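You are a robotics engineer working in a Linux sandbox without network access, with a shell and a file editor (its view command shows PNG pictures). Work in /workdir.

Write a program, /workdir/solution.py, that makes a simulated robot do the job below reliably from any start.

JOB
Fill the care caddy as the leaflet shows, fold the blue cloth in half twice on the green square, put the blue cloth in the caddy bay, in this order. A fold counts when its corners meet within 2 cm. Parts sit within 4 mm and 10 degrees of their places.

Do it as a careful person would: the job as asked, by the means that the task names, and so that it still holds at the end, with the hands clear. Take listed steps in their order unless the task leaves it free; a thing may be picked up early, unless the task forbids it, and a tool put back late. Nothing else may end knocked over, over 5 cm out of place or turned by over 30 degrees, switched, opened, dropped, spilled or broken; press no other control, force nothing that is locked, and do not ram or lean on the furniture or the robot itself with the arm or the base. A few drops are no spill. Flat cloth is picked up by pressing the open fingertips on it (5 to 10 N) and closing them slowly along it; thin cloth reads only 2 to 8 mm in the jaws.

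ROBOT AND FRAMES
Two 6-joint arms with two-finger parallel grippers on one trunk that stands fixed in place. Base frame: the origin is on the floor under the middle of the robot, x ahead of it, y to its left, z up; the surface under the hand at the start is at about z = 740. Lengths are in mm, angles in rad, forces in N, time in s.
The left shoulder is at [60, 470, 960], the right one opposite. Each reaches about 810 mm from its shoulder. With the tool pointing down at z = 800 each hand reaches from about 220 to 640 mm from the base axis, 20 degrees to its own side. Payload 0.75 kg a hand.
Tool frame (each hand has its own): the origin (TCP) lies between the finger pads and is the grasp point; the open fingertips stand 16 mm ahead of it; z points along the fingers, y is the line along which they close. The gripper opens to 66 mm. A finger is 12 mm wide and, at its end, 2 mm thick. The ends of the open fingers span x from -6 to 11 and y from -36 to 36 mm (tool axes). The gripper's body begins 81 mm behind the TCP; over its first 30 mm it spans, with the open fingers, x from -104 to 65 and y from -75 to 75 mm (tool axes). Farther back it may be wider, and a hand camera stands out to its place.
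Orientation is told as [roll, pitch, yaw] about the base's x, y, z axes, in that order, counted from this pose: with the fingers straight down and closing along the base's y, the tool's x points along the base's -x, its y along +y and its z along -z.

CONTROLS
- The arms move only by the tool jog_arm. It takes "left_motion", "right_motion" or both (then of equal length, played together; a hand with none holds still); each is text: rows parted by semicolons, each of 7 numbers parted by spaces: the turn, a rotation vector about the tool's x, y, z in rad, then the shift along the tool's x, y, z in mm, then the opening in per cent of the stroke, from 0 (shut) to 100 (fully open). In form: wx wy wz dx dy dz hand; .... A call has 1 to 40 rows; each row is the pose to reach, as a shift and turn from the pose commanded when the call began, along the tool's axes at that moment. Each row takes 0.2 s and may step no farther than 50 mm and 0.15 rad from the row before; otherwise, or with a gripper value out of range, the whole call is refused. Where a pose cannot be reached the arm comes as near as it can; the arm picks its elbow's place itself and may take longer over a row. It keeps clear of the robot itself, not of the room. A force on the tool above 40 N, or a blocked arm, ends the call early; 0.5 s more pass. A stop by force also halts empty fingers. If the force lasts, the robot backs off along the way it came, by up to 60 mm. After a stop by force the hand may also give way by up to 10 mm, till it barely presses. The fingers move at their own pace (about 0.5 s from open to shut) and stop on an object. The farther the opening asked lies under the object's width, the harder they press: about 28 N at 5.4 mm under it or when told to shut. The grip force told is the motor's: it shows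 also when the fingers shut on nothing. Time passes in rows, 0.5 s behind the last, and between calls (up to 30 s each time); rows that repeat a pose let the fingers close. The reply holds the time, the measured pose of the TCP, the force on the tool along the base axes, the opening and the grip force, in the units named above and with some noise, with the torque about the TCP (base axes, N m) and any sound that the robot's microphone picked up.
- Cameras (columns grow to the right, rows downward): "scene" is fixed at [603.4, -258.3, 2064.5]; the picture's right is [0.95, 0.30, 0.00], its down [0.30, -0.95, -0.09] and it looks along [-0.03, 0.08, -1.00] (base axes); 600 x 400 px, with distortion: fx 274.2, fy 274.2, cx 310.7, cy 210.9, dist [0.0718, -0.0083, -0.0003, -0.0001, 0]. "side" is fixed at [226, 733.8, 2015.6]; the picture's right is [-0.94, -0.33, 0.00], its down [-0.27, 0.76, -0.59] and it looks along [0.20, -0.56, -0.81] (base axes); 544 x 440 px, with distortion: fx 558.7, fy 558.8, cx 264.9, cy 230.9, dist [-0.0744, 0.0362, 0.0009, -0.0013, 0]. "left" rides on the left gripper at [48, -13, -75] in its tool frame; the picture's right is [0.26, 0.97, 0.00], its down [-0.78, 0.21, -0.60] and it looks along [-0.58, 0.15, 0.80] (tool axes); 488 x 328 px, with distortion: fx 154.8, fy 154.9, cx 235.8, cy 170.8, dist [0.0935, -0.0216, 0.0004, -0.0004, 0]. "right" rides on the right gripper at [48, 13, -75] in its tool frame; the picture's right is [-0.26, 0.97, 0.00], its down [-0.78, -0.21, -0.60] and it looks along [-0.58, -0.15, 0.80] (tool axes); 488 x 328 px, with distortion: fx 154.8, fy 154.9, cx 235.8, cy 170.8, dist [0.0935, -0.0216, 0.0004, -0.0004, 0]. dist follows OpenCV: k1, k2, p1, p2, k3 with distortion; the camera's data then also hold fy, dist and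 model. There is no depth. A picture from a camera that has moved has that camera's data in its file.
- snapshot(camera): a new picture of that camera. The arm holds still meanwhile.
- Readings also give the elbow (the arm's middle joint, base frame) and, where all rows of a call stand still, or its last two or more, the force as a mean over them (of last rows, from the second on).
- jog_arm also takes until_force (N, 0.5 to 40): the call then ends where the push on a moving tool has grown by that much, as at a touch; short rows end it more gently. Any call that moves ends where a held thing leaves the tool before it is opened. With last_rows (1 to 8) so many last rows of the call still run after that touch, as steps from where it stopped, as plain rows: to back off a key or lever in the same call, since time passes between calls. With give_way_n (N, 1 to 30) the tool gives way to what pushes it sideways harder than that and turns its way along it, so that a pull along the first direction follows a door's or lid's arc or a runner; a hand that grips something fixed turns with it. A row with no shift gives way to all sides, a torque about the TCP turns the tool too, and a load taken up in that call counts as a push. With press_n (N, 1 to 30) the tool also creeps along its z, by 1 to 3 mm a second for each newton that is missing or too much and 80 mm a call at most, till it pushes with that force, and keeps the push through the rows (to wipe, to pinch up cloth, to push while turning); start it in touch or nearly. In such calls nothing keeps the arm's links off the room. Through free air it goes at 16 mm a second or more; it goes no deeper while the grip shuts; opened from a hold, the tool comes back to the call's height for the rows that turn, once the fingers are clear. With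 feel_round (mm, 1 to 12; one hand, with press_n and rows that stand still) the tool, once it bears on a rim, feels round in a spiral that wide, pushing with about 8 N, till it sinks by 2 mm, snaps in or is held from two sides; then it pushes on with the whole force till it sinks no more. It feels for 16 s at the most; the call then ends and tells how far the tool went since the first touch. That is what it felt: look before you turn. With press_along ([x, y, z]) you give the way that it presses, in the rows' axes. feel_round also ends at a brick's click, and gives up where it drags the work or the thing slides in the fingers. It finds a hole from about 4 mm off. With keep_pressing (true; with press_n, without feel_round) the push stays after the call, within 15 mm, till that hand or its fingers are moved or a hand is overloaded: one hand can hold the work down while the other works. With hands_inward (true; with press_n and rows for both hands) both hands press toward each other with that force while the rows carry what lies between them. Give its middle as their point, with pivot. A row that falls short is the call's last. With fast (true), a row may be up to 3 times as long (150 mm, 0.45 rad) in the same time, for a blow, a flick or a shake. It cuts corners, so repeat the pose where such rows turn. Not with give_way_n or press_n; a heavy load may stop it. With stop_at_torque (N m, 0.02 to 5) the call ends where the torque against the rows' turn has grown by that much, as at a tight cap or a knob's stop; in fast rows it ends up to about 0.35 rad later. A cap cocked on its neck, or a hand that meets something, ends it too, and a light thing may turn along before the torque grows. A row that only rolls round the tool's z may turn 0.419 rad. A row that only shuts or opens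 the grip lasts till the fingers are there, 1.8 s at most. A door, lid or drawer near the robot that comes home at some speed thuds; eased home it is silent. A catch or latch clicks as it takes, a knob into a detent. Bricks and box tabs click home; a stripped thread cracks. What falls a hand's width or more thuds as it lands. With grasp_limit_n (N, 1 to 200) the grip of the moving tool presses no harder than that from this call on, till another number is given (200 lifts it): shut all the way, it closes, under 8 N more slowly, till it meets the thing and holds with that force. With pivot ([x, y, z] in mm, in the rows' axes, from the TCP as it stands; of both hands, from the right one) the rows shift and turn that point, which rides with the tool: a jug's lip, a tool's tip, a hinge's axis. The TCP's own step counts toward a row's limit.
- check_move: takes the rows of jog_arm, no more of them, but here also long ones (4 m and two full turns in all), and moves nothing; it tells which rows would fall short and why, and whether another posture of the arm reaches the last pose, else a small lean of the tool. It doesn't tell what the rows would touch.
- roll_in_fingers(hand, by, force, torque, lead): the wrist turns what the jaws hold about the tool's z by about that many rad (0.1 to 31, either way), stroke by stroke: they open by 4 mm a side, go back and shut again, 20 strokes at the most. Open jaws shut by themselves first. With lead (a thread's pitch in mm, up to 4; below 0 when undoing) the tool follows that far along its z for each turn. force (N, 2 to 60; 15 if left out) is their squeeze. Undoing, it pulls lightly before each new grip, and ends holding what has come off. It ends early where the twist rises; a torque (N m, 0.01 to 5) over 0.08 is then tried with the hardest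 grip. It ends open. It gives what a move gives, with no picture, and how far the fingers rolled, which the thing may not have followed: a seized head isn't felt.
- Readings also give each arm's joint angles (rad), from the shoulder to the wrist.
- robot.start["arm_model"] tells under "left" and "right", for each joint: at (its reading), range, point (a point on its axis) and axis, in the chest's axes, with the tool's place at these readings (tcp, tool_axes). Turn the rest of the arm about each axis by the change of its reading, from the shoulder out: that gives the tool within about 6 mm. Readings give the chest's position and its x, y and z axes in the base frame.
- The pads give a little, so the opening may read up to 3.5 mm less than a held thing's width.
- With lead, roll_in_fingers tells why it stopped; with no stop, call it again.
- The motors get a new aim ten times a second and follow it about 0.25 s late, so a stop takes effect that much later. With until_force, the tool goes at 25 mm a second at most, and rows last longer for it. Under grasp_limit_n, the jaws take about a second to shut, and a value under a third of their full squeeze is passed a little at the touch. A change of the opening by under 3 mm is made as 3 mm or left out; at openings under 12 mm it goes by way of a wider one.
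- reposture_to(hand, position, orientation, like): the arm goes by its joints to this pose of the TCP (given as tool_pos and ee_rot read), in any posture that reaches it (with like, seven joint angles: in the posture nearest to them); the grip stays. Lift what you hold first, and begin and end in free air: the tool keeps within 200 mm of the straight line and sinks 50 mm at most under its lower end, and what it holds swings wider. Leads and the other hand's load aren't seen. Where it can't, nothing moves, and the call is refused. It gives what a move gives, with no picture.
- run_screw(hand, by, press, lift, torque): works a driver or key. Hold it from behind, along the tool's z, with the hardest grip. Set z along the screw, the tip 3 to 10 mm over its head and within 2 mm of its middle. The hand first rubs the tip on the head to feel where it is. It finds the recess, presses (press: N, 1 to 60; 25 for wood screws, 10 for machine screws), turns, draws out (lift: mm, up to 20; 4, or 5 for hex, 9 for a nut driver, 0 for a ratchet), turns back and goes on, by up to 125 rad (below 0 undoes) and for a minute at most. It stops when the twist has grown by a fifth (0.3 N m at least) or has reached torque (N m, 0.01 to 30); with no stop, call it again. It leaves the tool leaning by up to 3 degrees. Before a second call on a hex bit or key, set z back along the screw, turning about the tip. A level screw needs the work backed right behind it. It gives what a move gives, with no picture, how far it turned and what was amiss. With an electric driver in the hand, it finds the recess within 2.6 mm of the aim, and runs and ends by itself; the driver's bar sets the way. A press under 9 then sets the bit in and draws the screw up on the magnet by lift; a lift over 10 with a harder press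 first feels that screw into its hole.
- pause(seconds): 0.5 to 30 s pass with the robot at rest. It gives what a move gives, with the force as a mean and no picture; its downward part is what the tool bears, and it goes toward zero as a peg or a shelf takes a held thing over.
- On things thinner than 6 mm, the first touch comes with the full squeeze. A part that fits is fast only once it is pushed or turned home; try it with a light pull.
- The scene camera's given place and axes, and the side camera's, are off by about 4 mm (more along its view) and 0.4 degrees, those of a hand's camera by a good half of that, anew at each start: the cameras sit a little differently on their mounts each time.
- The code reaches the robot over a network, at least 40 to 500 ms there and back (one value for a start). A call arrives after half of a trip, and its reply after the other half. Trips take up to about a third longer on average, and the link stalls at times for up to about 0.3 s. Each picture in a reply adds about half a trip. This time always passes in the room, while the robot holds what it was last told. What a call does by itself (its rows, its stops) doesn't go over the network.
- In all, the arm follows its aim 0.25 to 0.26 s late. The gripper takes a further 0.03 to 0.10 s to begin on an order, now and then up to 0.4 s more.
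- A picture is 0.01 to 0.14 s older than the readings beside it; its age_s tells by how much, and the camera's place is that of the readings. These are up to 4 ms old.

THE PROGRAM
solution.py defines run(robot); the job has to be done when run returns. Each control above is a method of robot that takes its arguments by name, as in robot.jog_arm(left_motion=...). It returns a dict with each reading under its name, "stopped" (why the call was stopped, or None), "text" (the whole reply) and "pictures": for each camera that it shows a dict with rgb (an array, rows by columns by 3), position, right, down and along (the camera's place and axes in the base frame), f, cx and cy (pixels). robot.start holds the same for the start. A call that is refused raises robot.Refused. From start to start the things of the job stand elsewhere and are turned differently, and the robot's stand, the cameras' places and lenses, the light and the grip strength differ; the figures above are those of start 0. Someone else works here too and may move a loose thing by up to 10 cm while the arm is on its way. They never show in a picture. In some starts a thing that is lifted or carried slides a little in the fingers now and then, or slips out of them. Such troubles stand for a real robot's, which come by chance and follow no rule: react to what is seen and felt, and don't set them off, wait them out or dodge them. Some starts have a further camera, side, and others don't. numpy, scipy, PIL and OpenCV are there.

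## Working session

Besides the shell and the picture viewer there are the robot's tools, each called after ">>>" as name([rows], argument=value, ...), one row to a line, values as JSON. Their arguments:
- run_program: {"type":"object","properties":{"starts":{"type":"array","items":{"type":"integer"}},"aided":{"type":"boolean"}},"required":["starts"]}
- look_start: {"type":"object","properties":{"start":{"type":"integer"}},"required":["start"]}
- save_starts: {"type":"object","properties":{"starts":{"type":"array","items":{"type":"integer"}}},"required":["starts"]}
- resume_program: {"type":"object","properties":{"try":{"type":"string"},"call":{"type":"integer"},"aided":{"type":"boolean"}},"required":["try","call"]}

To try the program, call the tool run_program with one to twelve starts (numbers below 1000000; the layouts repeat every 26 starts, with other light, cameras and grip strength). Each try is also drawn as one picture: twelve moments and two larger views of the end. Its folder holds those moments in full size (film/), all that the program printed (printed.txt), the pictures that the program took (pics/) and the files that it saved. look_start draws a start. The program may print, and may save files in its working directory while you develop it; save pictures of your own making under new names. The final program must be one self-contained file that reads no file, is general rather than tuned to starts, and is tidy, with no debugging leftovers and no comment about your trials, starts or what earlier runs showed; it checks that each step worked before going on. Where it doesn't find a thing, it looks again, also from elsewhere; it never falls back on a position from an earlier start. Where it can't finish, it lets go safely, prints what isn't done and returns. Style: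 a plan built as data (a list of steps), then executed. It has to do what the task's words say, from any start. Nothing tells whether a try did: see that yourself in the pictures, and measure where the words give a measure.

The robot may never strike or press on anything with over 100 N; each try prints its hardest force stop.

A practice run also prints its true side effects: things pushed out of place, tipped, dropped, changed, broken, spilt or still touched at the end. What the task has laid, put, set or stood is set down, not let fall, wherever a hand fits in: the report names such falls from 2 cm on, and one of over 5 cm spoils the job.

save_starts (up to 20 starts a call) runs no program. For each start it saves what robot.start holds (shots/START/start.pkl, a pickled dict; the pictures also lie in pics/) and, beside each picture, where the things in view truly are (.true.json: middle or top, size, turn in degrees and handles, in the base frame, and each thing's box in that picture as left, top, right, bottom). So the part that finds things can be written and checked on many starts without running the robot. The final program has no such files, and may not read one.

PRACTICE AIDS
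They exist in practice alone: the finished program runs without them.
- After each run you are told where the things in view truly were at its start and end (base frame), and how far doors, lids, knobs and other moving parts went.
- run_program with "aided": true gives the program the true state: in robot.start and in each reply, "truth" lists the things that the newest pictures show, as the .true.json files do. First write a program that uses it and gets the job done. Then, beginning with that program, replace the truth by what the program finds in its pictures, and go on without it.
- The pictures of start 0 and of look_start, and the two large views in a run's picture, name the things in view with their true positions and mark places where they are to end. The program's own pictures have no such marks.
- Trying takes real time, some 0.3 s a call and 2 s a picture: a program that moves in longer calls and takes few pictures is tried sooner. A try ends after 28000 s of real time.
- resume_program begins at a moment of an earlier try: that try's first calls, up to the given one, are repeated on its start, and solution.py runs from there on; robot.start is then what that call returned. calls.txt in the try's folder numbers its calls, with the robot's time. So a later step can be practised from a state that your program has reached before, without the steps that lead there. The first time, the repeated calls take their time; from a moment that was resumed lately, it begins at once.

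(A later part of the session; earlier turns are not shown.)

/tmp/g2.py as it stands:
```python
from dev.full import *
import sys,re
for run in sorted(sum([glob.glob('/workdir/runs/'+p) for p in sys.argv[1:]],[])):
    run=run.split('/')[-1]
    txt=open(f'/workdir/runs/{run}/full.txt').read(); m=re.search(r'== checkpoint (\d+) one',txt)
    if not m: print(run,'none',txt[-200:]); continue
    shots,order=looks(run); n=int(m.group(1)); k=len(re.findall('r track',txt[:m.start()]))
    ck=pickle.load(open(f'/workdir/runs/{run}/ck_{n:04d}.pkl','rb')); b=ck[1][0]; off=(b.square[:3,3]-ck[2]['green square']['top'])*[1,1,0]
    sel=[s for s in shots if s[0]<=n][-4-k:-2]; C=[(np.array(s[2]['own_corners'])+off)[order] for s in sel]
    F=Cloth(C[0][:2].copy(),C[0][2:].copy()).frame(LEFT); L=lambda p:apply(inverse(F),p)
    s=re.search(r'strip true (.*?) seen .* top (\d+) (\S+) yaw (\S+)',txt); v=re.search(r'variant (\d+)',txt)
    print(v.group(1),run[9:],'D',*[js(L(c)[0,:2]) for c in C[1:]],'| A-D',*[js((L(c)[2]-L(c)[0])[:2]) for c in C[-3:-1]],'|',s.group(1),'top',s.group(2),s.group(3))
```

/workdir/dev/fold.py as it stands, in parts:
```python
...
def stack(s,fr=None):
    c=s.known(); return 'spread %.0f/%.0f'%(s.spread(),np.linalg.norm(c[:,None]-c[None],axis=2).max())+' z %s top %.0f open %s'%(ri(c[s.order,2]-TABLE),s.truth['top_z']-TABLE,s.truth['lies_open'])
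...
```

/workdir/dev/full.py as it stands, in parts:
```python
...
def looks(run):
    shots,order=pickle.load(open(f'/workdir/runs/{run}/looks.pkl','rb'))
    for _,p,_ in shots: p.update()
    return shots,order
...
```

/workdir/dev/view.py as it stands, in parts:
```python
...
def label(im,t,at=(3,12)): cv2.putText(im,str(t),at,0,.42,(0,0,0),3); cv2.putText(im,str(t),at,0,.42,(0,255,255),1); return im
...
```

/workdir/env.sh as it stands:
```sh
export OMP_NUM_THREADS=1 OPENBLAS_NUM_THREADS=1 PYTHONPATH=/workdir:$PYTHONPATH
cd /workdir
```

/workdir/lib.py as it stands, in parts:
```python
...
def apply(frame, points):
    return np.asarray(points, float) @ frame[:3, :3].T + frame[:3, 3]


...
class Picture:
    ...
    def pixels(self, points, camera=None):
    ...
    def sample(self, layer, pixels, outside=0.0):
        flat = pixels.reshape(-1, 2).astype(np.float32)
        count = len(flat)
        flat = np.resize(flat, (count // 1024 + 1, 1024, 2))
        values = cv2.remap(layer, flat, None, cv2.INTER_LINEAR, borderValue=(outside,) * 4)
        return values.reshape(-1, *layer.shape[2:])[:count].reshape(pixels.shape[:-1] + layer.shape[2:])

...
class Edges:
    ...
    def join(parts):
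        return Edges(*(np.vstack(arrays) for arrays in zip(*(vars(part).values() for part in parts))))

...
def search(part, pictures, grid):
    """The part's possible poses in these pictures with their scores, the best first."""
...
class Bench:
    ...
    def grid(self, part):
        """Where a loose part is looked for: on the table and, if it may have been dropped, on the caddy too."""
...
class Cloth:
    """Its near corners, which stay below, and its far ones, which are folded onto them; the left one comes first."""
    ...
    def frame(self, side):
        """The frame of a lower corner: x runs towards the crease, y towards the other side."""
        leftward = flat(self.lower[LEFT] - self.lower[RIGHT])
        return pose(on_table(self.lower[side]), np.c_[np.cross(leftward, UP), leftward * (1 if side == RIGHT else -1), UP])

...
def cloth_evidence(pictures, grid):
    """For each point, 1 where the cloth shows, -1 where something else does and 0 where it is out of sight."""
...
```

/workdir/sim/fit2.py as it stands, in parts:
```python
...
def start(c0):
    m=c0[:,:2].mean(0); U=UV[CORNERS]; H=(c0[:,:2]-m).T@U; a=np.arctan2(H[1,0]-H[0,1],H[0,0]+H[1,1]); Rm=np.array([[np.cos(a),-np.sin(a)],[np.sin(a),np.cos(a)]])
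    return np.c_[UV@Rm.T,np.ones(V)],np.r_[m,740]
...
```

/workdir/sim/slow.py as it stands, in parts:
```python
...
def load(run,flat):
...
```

```bash
cd /workdir; . ./env.sh; cat > /tmp/f5.py <<'E'
import glob,re,sys,numpy as np
rows=[]
for d in sorted(glob.glob('/workdir/runs/1[0-9][0-9]_*')+glob.glob('/workdir/runs/09[0-9]_*')):
    try: L=open(d+'/full.txt').read().split('\n')
    except: continue
    L=[l for l in L if re.search(r'R strip true|pinch width|R fix|R stack spread|r place',l)]
    for i,l in enumerate(L):
        m=re.search(r'R strip true A (\S+) B (\S+) seen (\S+) .* DC (\d+) top (\d+)',l)
        if not m or i+2>=len(L) or 'pinch' not in L[i+1]: continue
        w=L[i+1].split()[-1]; A=eval(m.group(1))
        if np.hypot(*A)>26: continue
        nxt=L[i+2]
        if 'strip' in nxt:
            n=re.search(r'R strip true A (\S+) B (\S+) .* DC (\d+)',nxt); out='retry -> A %s DC %s'%(n.group(1),n.group(3))
        else:
            st=[x for x in L[i+2:] if 'stack spread' in x]
            if not st: continue
            D,C,A2,B2=np.array(eval(re.search(r'DCAB (\S+)',st[0]).group(1))); out='AD %s d %s'%((A2-D)[:2],(A2-D)[:2]-A)
            if 'in hand' in nxt: out+=' hand '+nxt.split('AD')[-1]
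        rows.append((A[0]-A[1],'%s A %s seen %s DC %s w %s %s'%(d.split('/')[-1].replace('start',''),m.group(1),m.group(3),m.group(4),w,out)))
for _,r in sorted(rows): print(re.sub(r'\[ +','[',r))
E
python /tmp/f5.py
```

```text
118_1099 A [-18,13] seen [-19,14] DC 281 w 3.1 AD [-6 27] d [12 14] hand  [[10,-13,-1],[-4,7,13]]
119_1185 A [-13,17] seen [-10,23] DC 269 w 2.4 AD [-34   4] d [-21 -13] hand  [[-1,-2,-1],[-13,19,6]]
119_1193 A [-10,17] seen [-7,21] DC 269 w 3.1 AD [-23  12] d [-13  -5] hand  [[3,-6,1],[-7,9,13]]
119_1193 A [-17,10] seen [-20,10] DC 276 w 1.7 retry -> A [-10,17] DC 269
119_1185 A [-10,13] seen [-9,15] DC 282 w 1.9 retry -> A [-13,17] DC 269
098_53 A [-4,18] seen [-5,18] DC 279 w 1.8 retry -> A [-11,-2] DC 272
118_1100 A [-8,12] seen [-7,12] DC 281 w 2.6 AD [-18  -1] d [-10 -13] hand  [[3,-3,4],[-1,3,11]]
118_1125 A [-4,16] seen [-1,17] DC 281 w 33.3 AD [-10  13] d [-6 -3] hand  [[4,-4,2],[-4,7,5]]
100_44 A [5,24] seen [11,14] DC 273 w 3.2 AD [0 12] d [-5 -12] hand  [[0,-3,16],[-4,4,3]]
108_339 A [-7,12] seen [-6,14] DC 281 w 3.3 AD [-14   4] d [-7 -8] hand  [[9,-8,4],[1,1,12]]
118_1116 A [-8,9] seen [-7,12] DC 281 w 3.8 AD [-12   5] d [-4 -4] hand  [[5,-5,6],[0,0,13]]
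119_1192 A [-8,9] seen [-7,10] DC 277 w 2.4 AD [-14   8] d [-6 -1] hand  [[7,-9,6],[-1,2,12]]
108_382 A [-5,6] seen [1,9] DC 267 w 4.0 AD [-18   9] d [-13   3] hand  [[1,-4,4],[-4,4,15]]
108_371 A [-1,9] seen [1,9] DC 264 w 5.1 AD [-12   9] d [-11   0] hand  [[8,-10,11],[2,-3,14]]
116_957 A [2,12] seen [3,12] DC 281 w 3.2 AD [-6  2] d [-8 -10] hand  [[2,-4,6],[-1,1,0]]
118_1126 A [0,10] seen [1,11] DC 281 w 33.6 AD [-16   0] d [-16 -10] hand  [[-3,0,5],[-8,7,4]]
118_1151 A [1,11] seen [1,13] DC 282 w 2.9 AD [-1  2] d [-2 -9] hand  [[2,-2,4],[-2,3,8]]
098_53 A [-11,-2] seen [4,0] DC 272 w 2.3 AD [-14   7] d [-3  9]
100_31 A [3,10] seen [2,12] DC 282 w 2.6 AD [-5  6] d [-8 -4] hand  [[-1,-3,7],[-3,1,10]]
108_345 A [7,14] seen [8,14] DC 272 w 4.1 AD [-8  6] d [-15  -8] hand  [[7,-5,13],[4,-1,13]]
108_372 A [0,7] seen [1,7] DC 280 w 34.7 AD [-12   2] d [-12  -5] hand  [[2,-3,8],[-2,2,10]]
118_1142 A [6,13] seen [9,13] DC 281 w 2.3 AD [-3 -2] d [-9 -15] hand  [[3,-3,20],[0,1,7]]
118_1152 A [5,12] seen [6,11] DC 282 w 4.0 AD [-8  6] d [-13  -6] hand  [[-1,1,1],[-5,6,11]]
108_343 A [5,11] seen [5,10] DC 279 w 2.3 AD [-2  9] d [-7 -2] hand  [[5,-11,0],[0,-3,12]]
104_169 A [4,9] seen [5,9] DC 282 w 2.4 AD [-6  4] d [-10  -5] hand  [[0,-2,2],[-3,2,1]]
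116_167 A [2,7] seen [2,8] DC 281 w 2.6 AD [-5  7] d [-7  0] hand  [[3,-7,4],[-1,-1,4]]
118_1097 A [3,8] seen [4,10] DC 281 w 2.2 AD [-16   4] d [-19  -4] hand  [[2,-8,10],[-3,-1,11]]
119_1184 A [3,8] seen [5,8] DC 279 w 4.0 AD [-8  3] d [-11  -5] hand  [[1,0,1],[0,1,10]]
119_1189 A [8,13] seen [10,13] DC 279 w 2.9 AD [-8 -2] d [-16 -15] hand  [[5,-4,19],[2,1,5]]
119_1191 A [8,13] seen [8,12] DC 281 w 3.9 AD [-4  4] d [-12  -9] hand  [[-4,0,4],[-5,3,0]]
100_18 A [0,4] seen [4,3] DC 274 w 2.5 AD [-6 -4] d [-6 -8] hand  [[-3,0,7],[-5,2,4]]
104_165 A [-5,-1] seen [-7,1] DC 275 w 3.3 AD [-12   3] d [-7  4] hand  [[0,-2,6],[-2,4,10]]
108_362 A [7,11] seen [3,14] DC 277 w 2.2 AD [-1 10] d [-8 -1] hand  [[6,-7,2],[-2,4,2]]
103_102 A [5,8] seen [6,10] DC 263 w 2.7 AD [-7  4] d [-12  -4] hand  [[5,-1,3],[5,-2,12]]
104_170 A [4,7] seen [4,8] DC 279 w 2.9 AD [-6  2] d [-10  -5] hand  [[-2,2,6],[-3,3,12]]
102_105 A [10,12] seen [11,9] DC 274 w 2.7 AD [-4  0] d [-14 -12] hand  [[-6,7,17],[-6,12,24]]
116_961 A [4,6] seen [4,6] DC 281 w 3.0 AD [-4  0] d [-8 -6] hand  [[0,2,2],[-3,3,1]]
108_346 A [5,6] seen [10,14] DC 275 w 2.6 AD [-20 -16] d [-25 -22] hand  [[-2,-3,36],[-3,4,-1]]
102_154 A [3,3] seen [1,4] DC 272 w 2.5 AD [-4 -2] d [-7 -5] hand  [[5,-2,6],[5,-2,1]]
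103_60 A [6,6] seen [6,6] DC 281 w 2.4 AD [-2 -2] d [-8 -8] hand  [[-2,1,2],[-2,1,0]]
103_96 A [8,8] seen [7,8] DC 280 w 2.4 AD [6 4] d [-2 -4] hand  [[-2,2,3],[-3,2,0]]
119_1171 A [6,6] seen [2,7] DC 281 w 3.4 AD [-4  7] d [-10   1] hand  [[5,-6,3],[2,-1,5]]
102_137 A [7,6] seen [3,5] DC 282 w 2.6 AD [0 -4] d [-7 -10] hand  [[3,-1,6],[7,-7,10]]
103_83 A [4,3] seen [3,1] DC 280 w 2.5 AD [0 -2] d [-4 -5] hand  [[-2,2,6],[0,-3,7]]
104_175 A [17,16] seen [5,12] DC 281 w 1.9 AD [58 -158] d [41 -174] hand  [[1,-2,1],[148,-78,-68]]
100_1 A [8,6] seen [2,5] DC 282 w 2.4 AD [-5 -1] d [-13  -7] hand  [[0,0,6],[1,-2,1]]
102_138 A [10,8] seen [3,14] DC 275 w 2.8 AD [-7 -6] d [-17 -14] hand  [[-3,2,14],[-3,3,6]]
104_158 A [16,14] seen [5,10] DC 274 w 1.9 AD [62 -160] d [46 -174] hand  [[-2,-2,-1],[145,-77,-68]]
108_356 A [8,6] seen [5,8] DC 281 w 3.4 AD [0 -2] d [-8 -8] hand  [[0,1,1],[-1,2,0]]
103_85 A [10,7] seen [12,9] DC 281 w 2.4 AD [-1 -6] d [-11 -13] hand  [[1,-4,22],[3,-5,13]]
116_958 A [6,3] seen [6,6] DC 279 w 3.4 AD [-5 -1] d [-11  -4] hand  [[0,1,1],[2,-2,1]]
100_33 A [9,5] seen [5,5] DC 282 w 3.1 AD [-4 -2] d [-13  -7] hand  [[4,-3,2],[8,-9,9]]
100_34 A [14,10] seen [15,14] DC 227 w 3.4 AD [0 -2] d [-14 -12] hand  [[-3,1,7],[-2,0,2]]
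102_109 A [10,5] seen [-1,6] DC 266 w 2.7 AD [-18  -4] d [-28  -9] hand  [[-1,-1,4],[0,-2,0]]
102_122 A [6,1] seen [4,5] DC 277 w 3.6 AD [-2  2] d [-8  1] hand  [[-1,-2,12],[0,-3,9]]
103_76 A [12,7] seen [12,9] DC 280 w 4.4 AD [1 1] d [-11  -6] hand  [[2,1,4],[3,0,1]]
104_168 A [17,12] seen [3,11] DC 282 w 3.5 AD [10 -2] d [-7 -14] hand  [[0,0,6],[5,-6,0]]
108_365 A [12,7] seen [10,7] DC 280 w 2.4 AD [-1  5] d [-13  -2] hand  [[5,-4,9],[1,1,1]]
119_1188 A [9,4] seen [7,4] DC 281 w 3.9 AD [-4  0] d [-13  -4] hand  [[-3,3,2],[-1,0,10]]
119_1172 A [18,12] seen [12,12] DC 278 w 3.9 AD [-4 -5] d [-22 -17] hand  [[1,-5,21],[-2,2,14]]
099_53 A [6,-1] seen [4,-3] DC 282 w 2.5 AD [-4 -10] d [-10  -9] hand  [[4,-4,12],[4,-7,12]]
102_112 A [12,5] seen [14,6] DC 277 w 2.9 AD [0 -4] d [-12  -9] hand  [[-2,5,1],[0,1,0]]
116_951 A [9,2] seen [9,3] DC 279 w 2.8 AD [0 -2] d [-9 -4] hand  [[-5,4,0],[-4,1,-2]]
102_131 A [12,4] seen [13,6] DC 275 w 4.2 AD [-4 -8] d [-16 -12] hand  [[1,-1,4],[0,0,2]]
104_159 A [12,3] seen [8,1] DC 277 w 2.5 AD [2 -5] d [-10  -8] hand  [[-1,6,8],[2,1,0]]
116_169 A [15,6] seen [2,-13] DC 263 w 3.4 AD [8 -12] d [-7 -18] hand  [[-7,12,9],[7,2,-16]]
119_1176 A [10,1] seen [8,2] DC 281 w 3.4 AD [4 -8] d [-6 -9] hand  [[-5,3,6],[2,-5,11]]
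100_24 A [14,4] seen [10,0] DC 274 w 3.1 AD [-3 -2] d [-17  -6] hand  [[-3,7,4],[0,2,1]]
108_369 A [14,4] seen [10,9] DC 279 w 3.4 AD [-8  2] d [-22  -2] hand  [[-6,7,9],[-5,3,12]]
119_1170 A [19,9] seen [21,10] DC 280 w 2.2 AD [-20 -114] d [-39 -123] hand  [[-5,7,2],[80,13,-48]]
103_79 A [17,6] seen [11,6] DC 281 w 2.3 AD [17 -4] d [0 -10] hand  [[-1,3,3],[3,-2,1]]
103_57 A [6,-6] seen [3,3] DC 270 w 4.0 AD [3 4] d [-3 10] hand  [[-8,10,2],[-6,6,1]]
118_1123 A [16,4] seen [12,5] DC 282 w 2.5 AD [2 -8] d [-14 -12] hand  [[-4,2,4],[-1,-2,-1]]
104_156 A [16,2] seen [14,2] DC 281 w 3.0 AD [1 -6] d [-15  -8] hand  [[-3,6,3],[0,2,13]]
119_1180 A [18,4] seen [19,4] DC 281 w 3.4 AD [14 -3] d [-4 -7] hand  [[-5,5,1],[0,-2,4]]
116_163 A [16,1] seen [16,10] DC 265 w 4.4 AD [4 -12] d [-12 -13] hand  [[4,0,32],[5,-3,2]]
118_1149 A [16,0] seen [15,3] DC 282 w 2.3 AD [3 -7] d [-13  -7] hand  [[-5,7,4],[-2,2,8]]
100_7 A [19,2] seen [14,1] DC 281 w 2.5 AD [10 -6] d [-9 -8] hand  [[-2,4,2],[3,-3,9]]
118_1168 A [19,1] seen [18,3] DC 282 w 2.0 retry -> A [23,3] DC 269
118_1168 A [23,3] seen [15,9] DC 269 w 2.5 AD [9 -6] d [-14  -9] hand  [[-3,5,6],[3,-4,2]]
116_956 A [21,-5] seen [21,-1] DC 266 w 2.6 AD [16  2] d [-5  7] hand  [[-5,7,6],[0,-1,18]]
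```

```bash
cd /workdir; . ./env.sh; for d in runs/11[789]_*; do grep -m1 "R strip" $d/full.txt | sed -E "s/seen.* DC/DC/; s/^ *R strip true//" | sed "s|^|$(basename $d | sed s/start//) V$(grep -o 'variant [0-9]' $d/full.txt | cut -c9) |"; done; python /tmp/g2.py '118_*' | sort | cut -c1-150
```

```text
117_1019 V0  A [6,7] B [5,2] DC 281 top 18 [140,140,142,142,140,116,95] yaw 0
117_1021 V0  A [-8,8] B [-12,-6] DC 280 top 20 [130,129,129,128,131,130,133] yaw -2
117_1022 V0  A [-12,6] B [-16,-5] DC 281 top 21 [129,129,128,128,131,127,128] yaw -1
117_1038 V0  A [22,0] B [2,8] DC 281 top 18 [142,144,146,149,148,149,146] yaw 8
117_1045 V1  A [13,22] B [-16,-12] DC 280 top 38 [98,107,119,126,130,121,97] yaw -1
117_1047 V1  A [5,28] B [-11,-18] DC 280 top 32 [105,116,125,128,130,127,134] yaw -1
117_1048 V1  A [3,22] B [-24,-11] DC 281 top 34 [98,107,110,114,119,126,126] yaw 1
117_1064 V1  A [-6,20] B [10,-13] DC 282 top 19 [120,122,126,126,130,137,137] yaw 2
117_1071 V2  A [-11,10] B [-11,-8] DC 280 top 19 [127,128,127,128,131,117,96] yaw -1
117_1073 V2  A [-12,7] B [-15,-5] DC 281 top 21 [129,129,128,128,131,129,132] yaw -1
117_1074 V2  A [3,9] B [-12,4] DC 279 top 26 [127,127,128,128,127,125,126] yaw -2
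117_1090 V2  A [-1,6] B [-3,-2] DC 282 top 19 [134,132,132,132,133,135,139] yaw 4
118_1097 V0  A [3,8] B [-18,-4] DC 281 top 37 [103,121,125,128,130,116,93] yaw 1
118_1099 V0  A [-18,13] B [-16,-7] DC 281 top 21 [126,128,126,128,130,125,127] yaw -1
118_1100 V0  A [-8,12] B [42,0] DC 281 top 22 [135,130,129,128,129,126,125] yaw -2
118_1116 V0  A [-8,9] B [-9,-3] DC 281 top 20 [132,130,131,130,132,133,136] yaw 2
118_1123 V1  A [16,4] B [10,0] DC 282 top 16 [140,143,145,147,148,104,73] yaw 7
118_1125 V1  A [-4,16] B [72,2] DC 281 top 28 [131,130,130,128,130,128,130] yaw -0
118_1126 V1  A [0,10] B [1,-4] DC 281 top 19 [135,133,135,136,136,140,140] yaw 2
118_1142 V1  A [6,13] B [23,-10] DC 281 top 21 [144,145,145,148,150,149,153] yaw 2
118_1149 V2  A [16,0] B [3,3] DC 282 top 17 [140,144,144,144,144,116,87] yaw 4
118_1151 V2  A [1,11] B [3,-2] DC 282 top 19 [139,136,139,140,139,142,139] yaw -1
118_1152 V2  A [5,12] B [13,-7] DC 282 top 17 [141,143,145,146,146,146,141] yaw 1
118_1168 V2  A [19,1] B [2,6] DC 282 top 17 [141,144,146,145,144,146,143] yaw 10
119_1170 V0  A [19,9] B [7,10] DC 280 top 21 [136,140,140,145,147,110,78] yaw 11
119_1171 V0  A [6,6] B [-1,-3] DC 281 top 39 [105,130,134,133,133,135,138] yaw 5
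119_1172 V0  A [18,12] B [2,-8] DC 278 top 41 [95,123,129,134,136,122,93] yaw 2
119_1176 V0  A [11,1] B [2,2] DC 281 top 18 [145,146,145,145,144,147,142] yaw 6
119_1180 V0  A [18,4] B [11,-1] DC 281 top 17 [138,142,144,147,148,86,43] yaw 10
119_1184 V0  A [3,8] B [5,-4] DC 279 top 18 [139,139,142,142,141,143,140] yaw 3
119_1185 V0  A [-10,13] B [-5,-6] DC 282 top 18 [129,130,130,131,131,106,76] yaw 4
119_1188 V0  A [9,4] B [2,-1] DC 281 top 19 [142,141,142,141,139,110,85] yaw 5
119_1189 V0  A [8,13] B [22,-9] DC 279 top 21 [140,143,142,144,145,114,86] yaw -2
119_1191 V0  A [8,13] B [24,-12] DC 281 top 20 [140,144,143,146,144,101,76] yaw 2
119_1192 V0  A [-8,9] B [-1,-12] DC 277 top 19 [133,131,130,132,132,134,138] yaw -0
119_1193 V0  A [-17,10] B [-4,-13] DC 276 top 18 [126,127,128,128,129,132,136] yaw 2
0 1097 D [7,-6] [7,-6] [7,-6] [7,-6] [7,-6] | A-D [13,26] [11,12] | A [3,8] B [-18,-4] top 37 [103,121,125,128,130,116,93]
0 1099 D [9,-7] [9,-7] [9,-7] [12,-9] [11,-9] | A-D [4,34] [1,22] | A [-18,13] B [-16,-7] top 21 [126,128,126,128,130,125,127]
0 1100 D [5,-8] [5,-8] [5,-8] [7,-9] [7,-9] | A-D [6,34] [3,23] | A [-8,12] B [42,0] top 22 [135,130,129,128,129,126,125]
0 1116 D [4,-8] [4,-8] [4,-8] [3,-8] [3,-8] | A-D [5,33] [4,17] | A [-8,9] B [-9,-3] top 20 [132,130,131,130,132,133,136]
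1 1123 D [2,-6] [-3,-8] [-17,-6] [-24,-9] [-29,-10] | A-D [21,28] [27,12] | A [16,4] B [10,0] top 16 [140,143,145,147,148,104,73]
1 1125 D [8,-8] [4,-10] [3,-11] [5,-14] [4,-14] | A-D [10,35] [6,22] | A [-4,16] B [72,2] top 28 [131,130,130,128,130,128,130]
1 1126 D [3,-5] [3,-5] [2,-5] [-3,-5] [-3,-5] | A-D [9,33] [11,18] | A [0,10] B [1,-4] top 19 [135,133,135,136,136,140,140]
1 1142 D [10,-11] [10,-12] [5,-11] [4,-11] [4,-11] | A-D [10,35] [10,22] | A [6,13] B [23,-10] top 21 [144,145,145,148,150,149,153]
2 1149 D [5,-6] [2,-8] [-8,-7] [-17,-8] [-18,-10] | A-D [20,27] [29,8] | A [16,0] B [3,3] top 17 [140,144,144,144,144,116,87]
2 1151 D [9,-7] [9,-7] [8,-8] [8,-8] [8,-8] | A-D [6,34] [6,22] | A [1,11] B [3,-2] top 19 [139,136,139,140,139,142,139]
2 1152 D [7,-6] [7,-7] [2,-7] [-3,-7] [-4,-9] | A-D [9,36] [13,21] | A [5,12] B [13,-7] top 17 [141,143,145,146,146,146,141]
2 1168 D [4,-7] [-1,-8] [-5,-8] [-21,-6] [-28,-7] | A-D [17,27] [32,8] | A [19,1] B [2,6] top 17 [141,144,146,145,144,146,143]
```

```bash
cd /workdir; . ./env.sh; cat /tmp/h1.py; cat src/30_picture.py | sed -n 1,90p
```

```text
from dev.full import *
import sys,re
ims=[]
for run in sys.argv[1].split():
    run='119_start'+run
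    txt=open(f'/workdir/runs/{run}/full.txt').read(); m=re.search(r'== checkpoint (\d+) one',txt)
    shots,order=looks(run); n=int(m.group(1)); k=len(re.findall('r track',txt[:m.start()]))
    ck=pickle.load(open(f'/workdir/runs/{run}/ck_{n:04d}.pkl','rb')); b=ck[1][0]; off=(b.square[:3,3]-ck[2]['green square']['top'])*[1,1,0]
    sel=[s for s in shots if s[0]<=n][-3-k:-3]
    for i in eval(sys.argv[2]):
        _,p,t=sel[i]; C=(np.array(t['own_corners'])+off)[order]; im=bgr(p)
        T=Cloth(C[:2].copy(),C[2:].copy())
        for q,l in zip(p.pixels(C),'DCAB'): cv2.putText(im,l,(int(q[0])+6,int(q[1])-6),0,.4,(0,255,255),1); cv2.circle(im,tuple(q.round().astype(int).tolist()),1,(0,0,255),-1)
        ims.append(label(im,run[9:]+' %d B %s'%(i+5,js(T.gap(1)))))
grid(ims,3,'/tmp/a.png')
# ---------------------------------------------------------------- pictures

def camera_pose(data):
    u, _, vt = np.linalg.svd(np.array([data["right"], data["down"], data["along"]], float).T)
    return pose(data["position"], u @ vt)


def white_of(rgb):
    """How a camera renders the light grey of the table, judged from the pale things in one picture."""
    pixels = rgb.reshape(-1, 3)[::5].astype(np.float32)
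    bright, dim = pixels.max(1), pixels.min(1)
    pale = (bright - dim < 0.25 * bright) & (bright < 253)
    if pale.sum() < 200:
        return np.full(3, max(np.percentile(bright, 90), 60), np.float32)
    cast = np.median(pixels[pale & (dim >= np.percentile(dim[pale], 75))], 0)
    return np.float32(cast / cast.mean() * max(np.percentile(dim, 94), 120))


class Picture:
    """A picture with its camera, scaled to make the table white; one from a hand follows its arm's calibration."""

    def __init__(self, data, arm=None):
        self.focal = np.array([data["f"], data.get("fy", data["f"])], float)
        self.centre = np.array([data["cx"], data["cy"]], float) - 0.5
        self.dist = np.array(data.get("dist", np.zeros(5)), float)
        self.camera = camera_pose(data)
        self.arm = arm
        self.raw = data["rgb"]
        self.size = self.raw.shape[:2]
        if arm:
            self.reading, self.joints, self.width = self.camera @ inverse(arm.told_mount), arm.joints, arm.width
            self.update()
        else:
            self.hidden, self.rgb = np.zeros(self.size, np.uint8), self.raw / white_of(self.raw)

    def update(self):
        self.tool = self.arm.corrected(self.reading, self.joints)
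        self.camera = self.tool @ self.arm.true_mount()
        self.hidden, self.rgb = finger_mask(self), self.raw / self.arm.white

    @property
    def eye(self):
        return self.camera[:3, 3]

    def pixels(self, points, camera=None):
        local = apply(inverse(self.camera if camera is None else camera), points)
        depth = np.maximum(local[..., 2], 0.05 * np.hypot(local[..., 0], local[..., 1]) + 1e-6)
        x, y = local[..., 0] / depth, local[..., 1] / depth
        k1, k2, p1, p2, k3 = self.dist
        r2 = np.minimum(x * x + y * y, 3.6)
        gain = 1 + r2 * (k1 + r2 * (k2 + r2 * k3))
        bent = np.stack([x * gain + 2 * p1 * x * y + p2 * (r2 + 2 * x * x),
                         y * gain + p1 * (r2 + 2 * y * y) + 2 * p2 * x * y], -1)
        return bent * self.focal + self.centre

    def rays(self, pixels):
        flat = (np.asarray(pixels, float).reshape(-1, 2) - self.centre) / self.focal
        flat = cv2.undistortPointsIter(flat[:, None], np.eye(3), self.dist, None, None, (3, 30, 1e-9))[:, 0]
        return unit(np.c_[flat, np.ones(len(flat))] @ self.camera[:3, :3].T)

    def on_plane(self, pixels, z):
        rays = self.rays(pixels)
        return self.eye + rays * (z - self.eye[2]) / np.minimum(rays[:, 2:], -1e-3)

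    def sample(self, layer, pixels, outside=0.0):
        flat = pixels.reshape(-1, 2).astype(np.float32)
        count = len(flat)
        flat = np.resize(flat, (count // 1024 + 1, 1024, 2))
        values = cv2.remap(layer, flat, None, cv2.INTER_LINEAR, borderValue=(outside,) * 4)
        return values.reshape(-1, *layer.shape[2:])[:count].reshape(pixels.shape[:-1] + layer.shape[2:])

    def shows(self, pixels):
        return self.sample(self.hidden, pixels, 255) == 0

    def find_edges(self, edges, reach):
        """Look across each expected edge for the place where its colour signal falls off."""
        at = self.pixels(edges.points)
        along = self.pixels(edges.points + 0.1 * edges.tangents) - at
        across = unit(np.c_[-along[:, 1], along[:, 0]])
        across *= np.sign(np.sum(across * (self.pixels(edges.points + 0.1 * edges.normals) - at), 1))[:, None]
        steps = np.arange(-reach - 1.5, reach + 1.51, 0.25)
        probes = at[:, None] + across[:, None] * steps[:, None]
        signal = np.einsum("nsc,nc->ns", self.sample(self.rgb, probes), edges.colours[:, :3])
        signal = np.maximum(signal + edges.colours[:, 3:], -0.03)
        fall = ndimage.gaussian_filter1d(signal[:, :-8] - signal[:, 8:], 1.5, axis=1)
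        steps, rows = steps[4:-4], np.arange(len(at))
        peaks = np.zeros(fall.shape, bool)
        peaks[:, 1:-1] = (fall[:, 1:-1] >= fall[:, :-2]) & (fall[:, 1:-1] > fall[:, 2:])
        best = np.argmax(fall * peaks * np.exp(-0.5 * (steps / reach) ** 2), 1).clip(1, len(steps) - 2)
        before, peak, after = (fall[rows, best + k] for k in (-1, 0, 1))
```

```bash
cd /workdir; . ./env.sh; python /tmp/h1.py '1184 1185 1191 1180 1188 1193' '(0,)'; python - <<'E'
import cv2
im=cv2.imread('/tmp/a.png'); print(im.shape)
E
```

```text
(660, 1470, 3)
```

View /tmp/a.png

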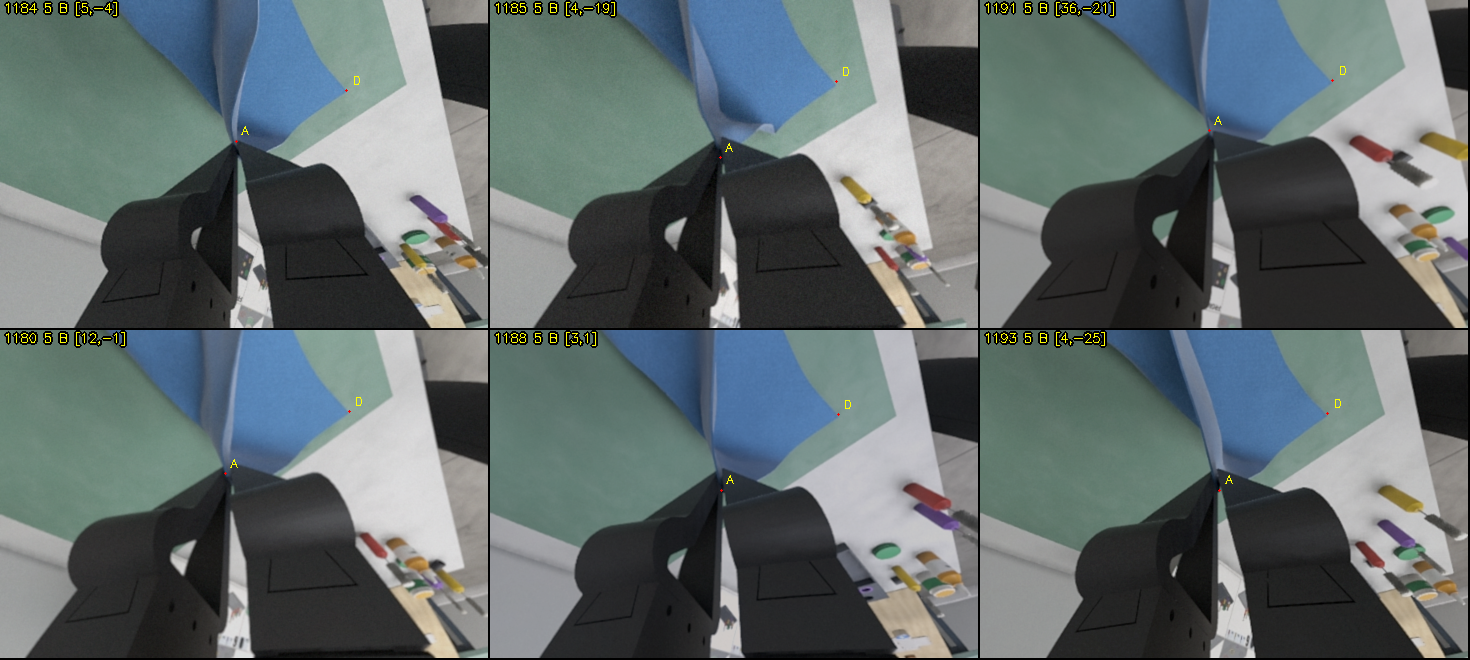

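```bash
cd /workdir; . ./env.sh; cat > /tmp/d1.py <<'E'
from dev.full import *
import sys,re
rows=[]
for run in sorted(sum([glob.glob('/workdir/runs/'+p) for p in sys.argv[1:]],[])):
    run=run.split('/')[-1]
    txt=open(f'/workdir/runs/{run}/full.txt').read(); m=re.search(r'== checkpoint (\d+) one',txt)
    if not m: continue
    shots,order=looks(run); n=int(m.group(1)); k=len(re.findall('r track',txt[:m.start()]))
    ck=pickle.load(open(f'/workdir/runs/{run}/ck_{n:04d}.pkl','rb')); b=ck[1][0]; off=(b.square[:3,3]-ck[2]['green square']['top'])*[1,1,0]
    sel=[s for s in shots if s[0]<=n][-3-k:-3]; _,p,t=sel[0]
    C=(np.array(t['own_corners'])+off)[order]; T=Cloth(C[:2].copy(),C[2:].copy()); F=T.frame(LEFT)
    ys=np.arange(120,221,20); xs=np.arange(-40,200,1.0); out=[]
    for y in ys:
        g=lambda h: apply(F,np.c_[xs,0*xs+y,0*xs+h])
        e1,e2=cloth_evidence([p],g(1)),cloth_evidence([p],g(8))
        i=np.flatnonzero(e1>0); j=np.flatnonzero(e2>0)
        out.append('%3d/%3d'%(xs[i[0]],xs[j[-1]]-xs[i[0]]) if len(i) and len(j) and e1[max(i[0]-2,0)]<0 and e2[min(j[-1]+2,len(xs)-1)]<0 else '       ')
    s=re.search(r'strip true (.*?) seen .* top (\d+) (\S+) yaw (\S+)',txt)
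    rows.append((eval(s.group(3))[3],'%s %s B5 %s | %s top %s mid %s'%(run.replace('start',''),' '.join(out),js(T.gap(1)),s.group(1),s.group(2),eval(s.group(3))[3])))
for _,r in sorted(rows): print(r)
E
python /tmp/d1.py '117_*' '118_*' '119_*'
```

```text
117_1048  10/100   0/112                                 B5 [-20,-16] | A [3,22] B [-24,-11] top 34 mid 114
117_1045   9/115   2/128  -9/140                         B5 [-11,-16] | A [13,22] B [-16,-12] top 38 mid 126
117_1064   9/108   7/117   1/130                         B5 [14,-17] | A [-6,20] B [10,-13] top 19 mid 126
117_1021                                                 B5 [-4,-16] | A [-8,8] B [-12,-6] top 20 mid 128
117_1022                                                 B5 [-7,-16] | A [-12,6] B [-16,-5] top 21 mid 128
117_1047   1/126  -6/135 -15/145                         B5 [-5,-25] | A [5,28] B [-11,-18] top 32 mid 128
117_1071   8/121                                         B5 [-1,-20] | A [-11,10] B [-11,-8] top 19 mid 128
117_1073                                                 B5 [-1,-20] | A [-12,7] B [-15,-5] top 21 mid 128
117_1074                                                 B5 [-10,7] | A [3,9] B [-12,4] top 26 mid 128
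118_1097                                                 B5 [-10,-15] | A [3,8] B [-18,-4] top 37 mid 128
118_1099                                                 B5 [-10,-12] | A [-18,13] B [-16,-7] top 21 mid 128
118_1100                                                 B5 [52,-5] | A [-8,12] B [42,0] top 22 mid 128
118_1125                                                 B5 [78,-3] | A [-4,16] B [72,2] top 28 mid 128
119_1193                                                 B5 [4,-25] | A [-17,10] B [-4,-13] top 18 mid 128
118_1116                                                 B5 [-9,-1] | A [-8,9] B [-9,-3] top 20 mid 130
119_1185                                                 B5 [4,-19] | A [-10,13] B [-5,-6] top 18 mid 131
117_1090                                                 B5 [-1,2] | A [-1,6] B [-3,-2] top 19 mid 132
119_1192   7/122                                         B5 [2,-16] | A [-8,9] B [-1,-12] top 19 mid 132
119_1171                                                 B5 [0,-4] | A [6,6] B [-1,-3] top 39 mid 133
119_1172                                                 B5 [3,-10] | A [18,12] B [2,-8] top 41 mid 134
118_1126                                                 B5 [2,1] | A [0,10] B [1,-4] top 19 mid 136
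118_1151                                                 B5 [3,0] | A [1,11] B [3,-2] top 19 mid 140
119_1188                                                 B5 [3,1] | A [9,4] B [2,-1] top 19 mid 141
117_1019                                                 B5 [5,3] | A [6,7] B [5,2] top 18 mid 142
119_1184   7/135                                         B5 [5,-4] | A [3,8] B [5,-4] top 18 mid 142
118_1149                                                 B5 [3,1] | A [16,0] B [3,3] top 17 mid 144
119_1189                                                 B5 [34,-20] | A [8,13] B [22,-9] top 21 mid 144
118_1168                                                 B5 [2,9] | A [19,1] B [2,6] top 17 mid 145
119_1170                                                 B5 [7,10] | A [19,9] B [7,10] top 21 mid 145
119_1176                                                 B5 [4,6] | A [11,1] B [2,2] top 18 mid 145
118_1152                                                 B5 [12,-7] | A [5,12] B [13,-7] top 17 mid 146
119_1191                                                 B5 [36,-21] | A [8,13] B [24,-12] top 20 mid 146
118_1123                                                 B5 [10,-1] | A [16,4] B [10,0] top 16 mid 147
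119_1180                                                 B5 [12,-1] | A [18,4] B [11,-1] top 17 mid 147
118_1142                                                 B5 [30,-17] | A [6,13] B [23,-10] top 21 mid 148
117_1038                                                 B5 [1,9] | A [22,0] B [2,8] top 18 mid 149
```

```bash
cd /workdir; . ./env.sh; cat > /tmp/d2.py <<'E'
from dev.full import *
import sys,re
rows=[]; ims=[]
for run in sorted(sum([glob.glob('/workdir/runs/'+p) for p in sys.argv[1:]],[])):
    run=run.split('/')[-1]
    txt=open(f'/workdir/runs/{run}/full.txt').read(); m=re.search(r'== checkpoint (\d+) one',txt)
    if not m: continue
    shots,order=looks(run); n=int(m.group(1)); k=len(re.findall('r track',txt[:m.start()]))
    ck=pickle.load(open(f'/workdir/runs/{run}/ck_{n:04d}.pkl','rb')); b=ck[1][0]; off=(b.square[:3,3]-ck[2]['green square']['top'])*[1,1,0]
    sel=[s for s in shots if s[0]<=n]; _,p,t=sel[-3]
    C=(np.array(t['own_corners'])+off)[order]; T=Cloth(C[:2].copy(),C[2:].copy()); F=T.frame(LEFT)
    ys=np.arange(30,261,38); xs=np.arange(-40,200,1.0); out=[]
    for y in ys:
        g=lambda h: apply(F,np.c_[xs,0*xs+y,0*xs+h])
        e1,e2=cloth_evidence([p],g(1)),cloth_evidence([p],g(8))
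        i=np.flatnonzero(e1>0); j=np.flatnonzero(e2>0)
        out.append('%3d/%3d'%(xs[i[0]],xs[j[-1]]-xs[i[0]]) if len(i) and len(j) and e1[max(i[0]-2,0)]<0 and e2[min(j[-1]+2,len(xs)-1)]<0 else '       ')
    s=re.search(r'strip true (.*?) seen .* top (\d+) (\S+) yaw (\S+)',txt)
    rows.append((T.gap(1)[0],'%s %s | %s top %s'%(run.replace('start',''),' '.join(out),s.group(1),s.group(2))))
    if run[-4:] in ('1184','1185','1191','1180','1188','1193','1189','1176'):
        _,p,t=sel[-3-k]; C=(np.array(t['own_corners'])+off)[order]; F=Cloth(C[:2].copy(),C[2:].copy()).frame(LEFT)
        X,Y=np.mgrid[220:-40:-1,-40:320]; px=p.pixels(apply(F,np.stack([X,Y,0*X+5],-1).astype(float)))
        ims.append(label(np.ascontiguousarray(p.sample(p.raw,px)[...,::-1]),run[-4:]))
for _,r in sorted(rows): print(r)
grid(ims,4,'/tmp/a.png')
E
python /tmp/d2.py '118_*' '119_*'
```

```text
118_1097                 -22/148 -25/154 -22/151                 | A [3,8] B [-18,-4] top 37
118_1099                         -28/155 -24/153 -18/143 -16/144 | A [-18,13] B [-16,-7] top 21
118_1116         -11/142 -16/147 -17/147 -13/143  -8/138  -9/143 | A [-8,9] B [-9,-3] top 20
119_1185                 -15/144 -17/147 -12/143                 | A [-10,13] B [-5,-6] top 18
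119_1193                 -17/145 -18/148 -13/144  -6/139  -4/142 | A [-17,10] B [-4,-13] top 18
119_1171          -6/136 -10/143 -12/145  -7/140  -2/139  -1/140 | A [6,6] B [-1,-3] top 39
119_1192 -10/139 -10/139 -13/143 -14/145 -10/142                 | A [-8,9] B [-1,-12] top 19
118_1126          -2/139  -6/144  -7/144  -3/140   2/138   1/136 | A [0,10] B [1,-4] top 19
119_1172                  -6/139  -8/144  -4/140                 | A [18,12] B [2,-8] top 41
119_1188                  -2/146  -4/145   0/140                 | A [9,4] B [2,-1] top 19
118_1168   8/139  12/137   6/142   3/144   6/138   7/136   2/136 | A [19,1] B [2,6] top 17
119_1176           9/140   3/145   1/144   5/138   7/137   2/137 | A [11,1] B [2,2] top 18
118_1151  -1/138  -1/138  -5/144  -7/146  -2/140   3/139   2/136 | A [1,11] B [3,-2] top 19
118_1149           8/137   2/143   0/143   3/139                 | A [16,0] B [3,3] top 17
119_1184   3/137   2/138  -2/143  -4/144   0/140   5/136   1/136 | A [3,8] B [5,-4] top 18
119_1170           9/133   8/134   6/139   7/140                 | A [19,9] B [7,10] top 21
118_1123          11/136   6/141   4/144   8/139                 | A [16,4] B [10,0] top 16
119_1180          10/135   7/138   5/142   8/139                 | A [18,4] B [11,-1] top 17
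118_1152   5/138   5/138   2/143   0/145   5/140   7/136   2/139 | A [5,12] B [13,-7] top 17
119_1189           8/135   6/136   6/139   8/138                 | A [8,13] B [22,-9] top 21
118_1142   7/139  10/137   8/137                   8/137   3/145 | A [6,13] B [23,-10] top 21
119_1191           9/136   6/138   6/140                         | A [8,13] B [24,-12] top 20
118_1100          -7/136  -7/135  -3/131   6/123   6/119   1/123 | A [-8,12] B [42,0] top 22
118_1125           4/125   9/119   8/120   8/122   7/121   2/129 | A [-4,16] B [72,2] top 28
```

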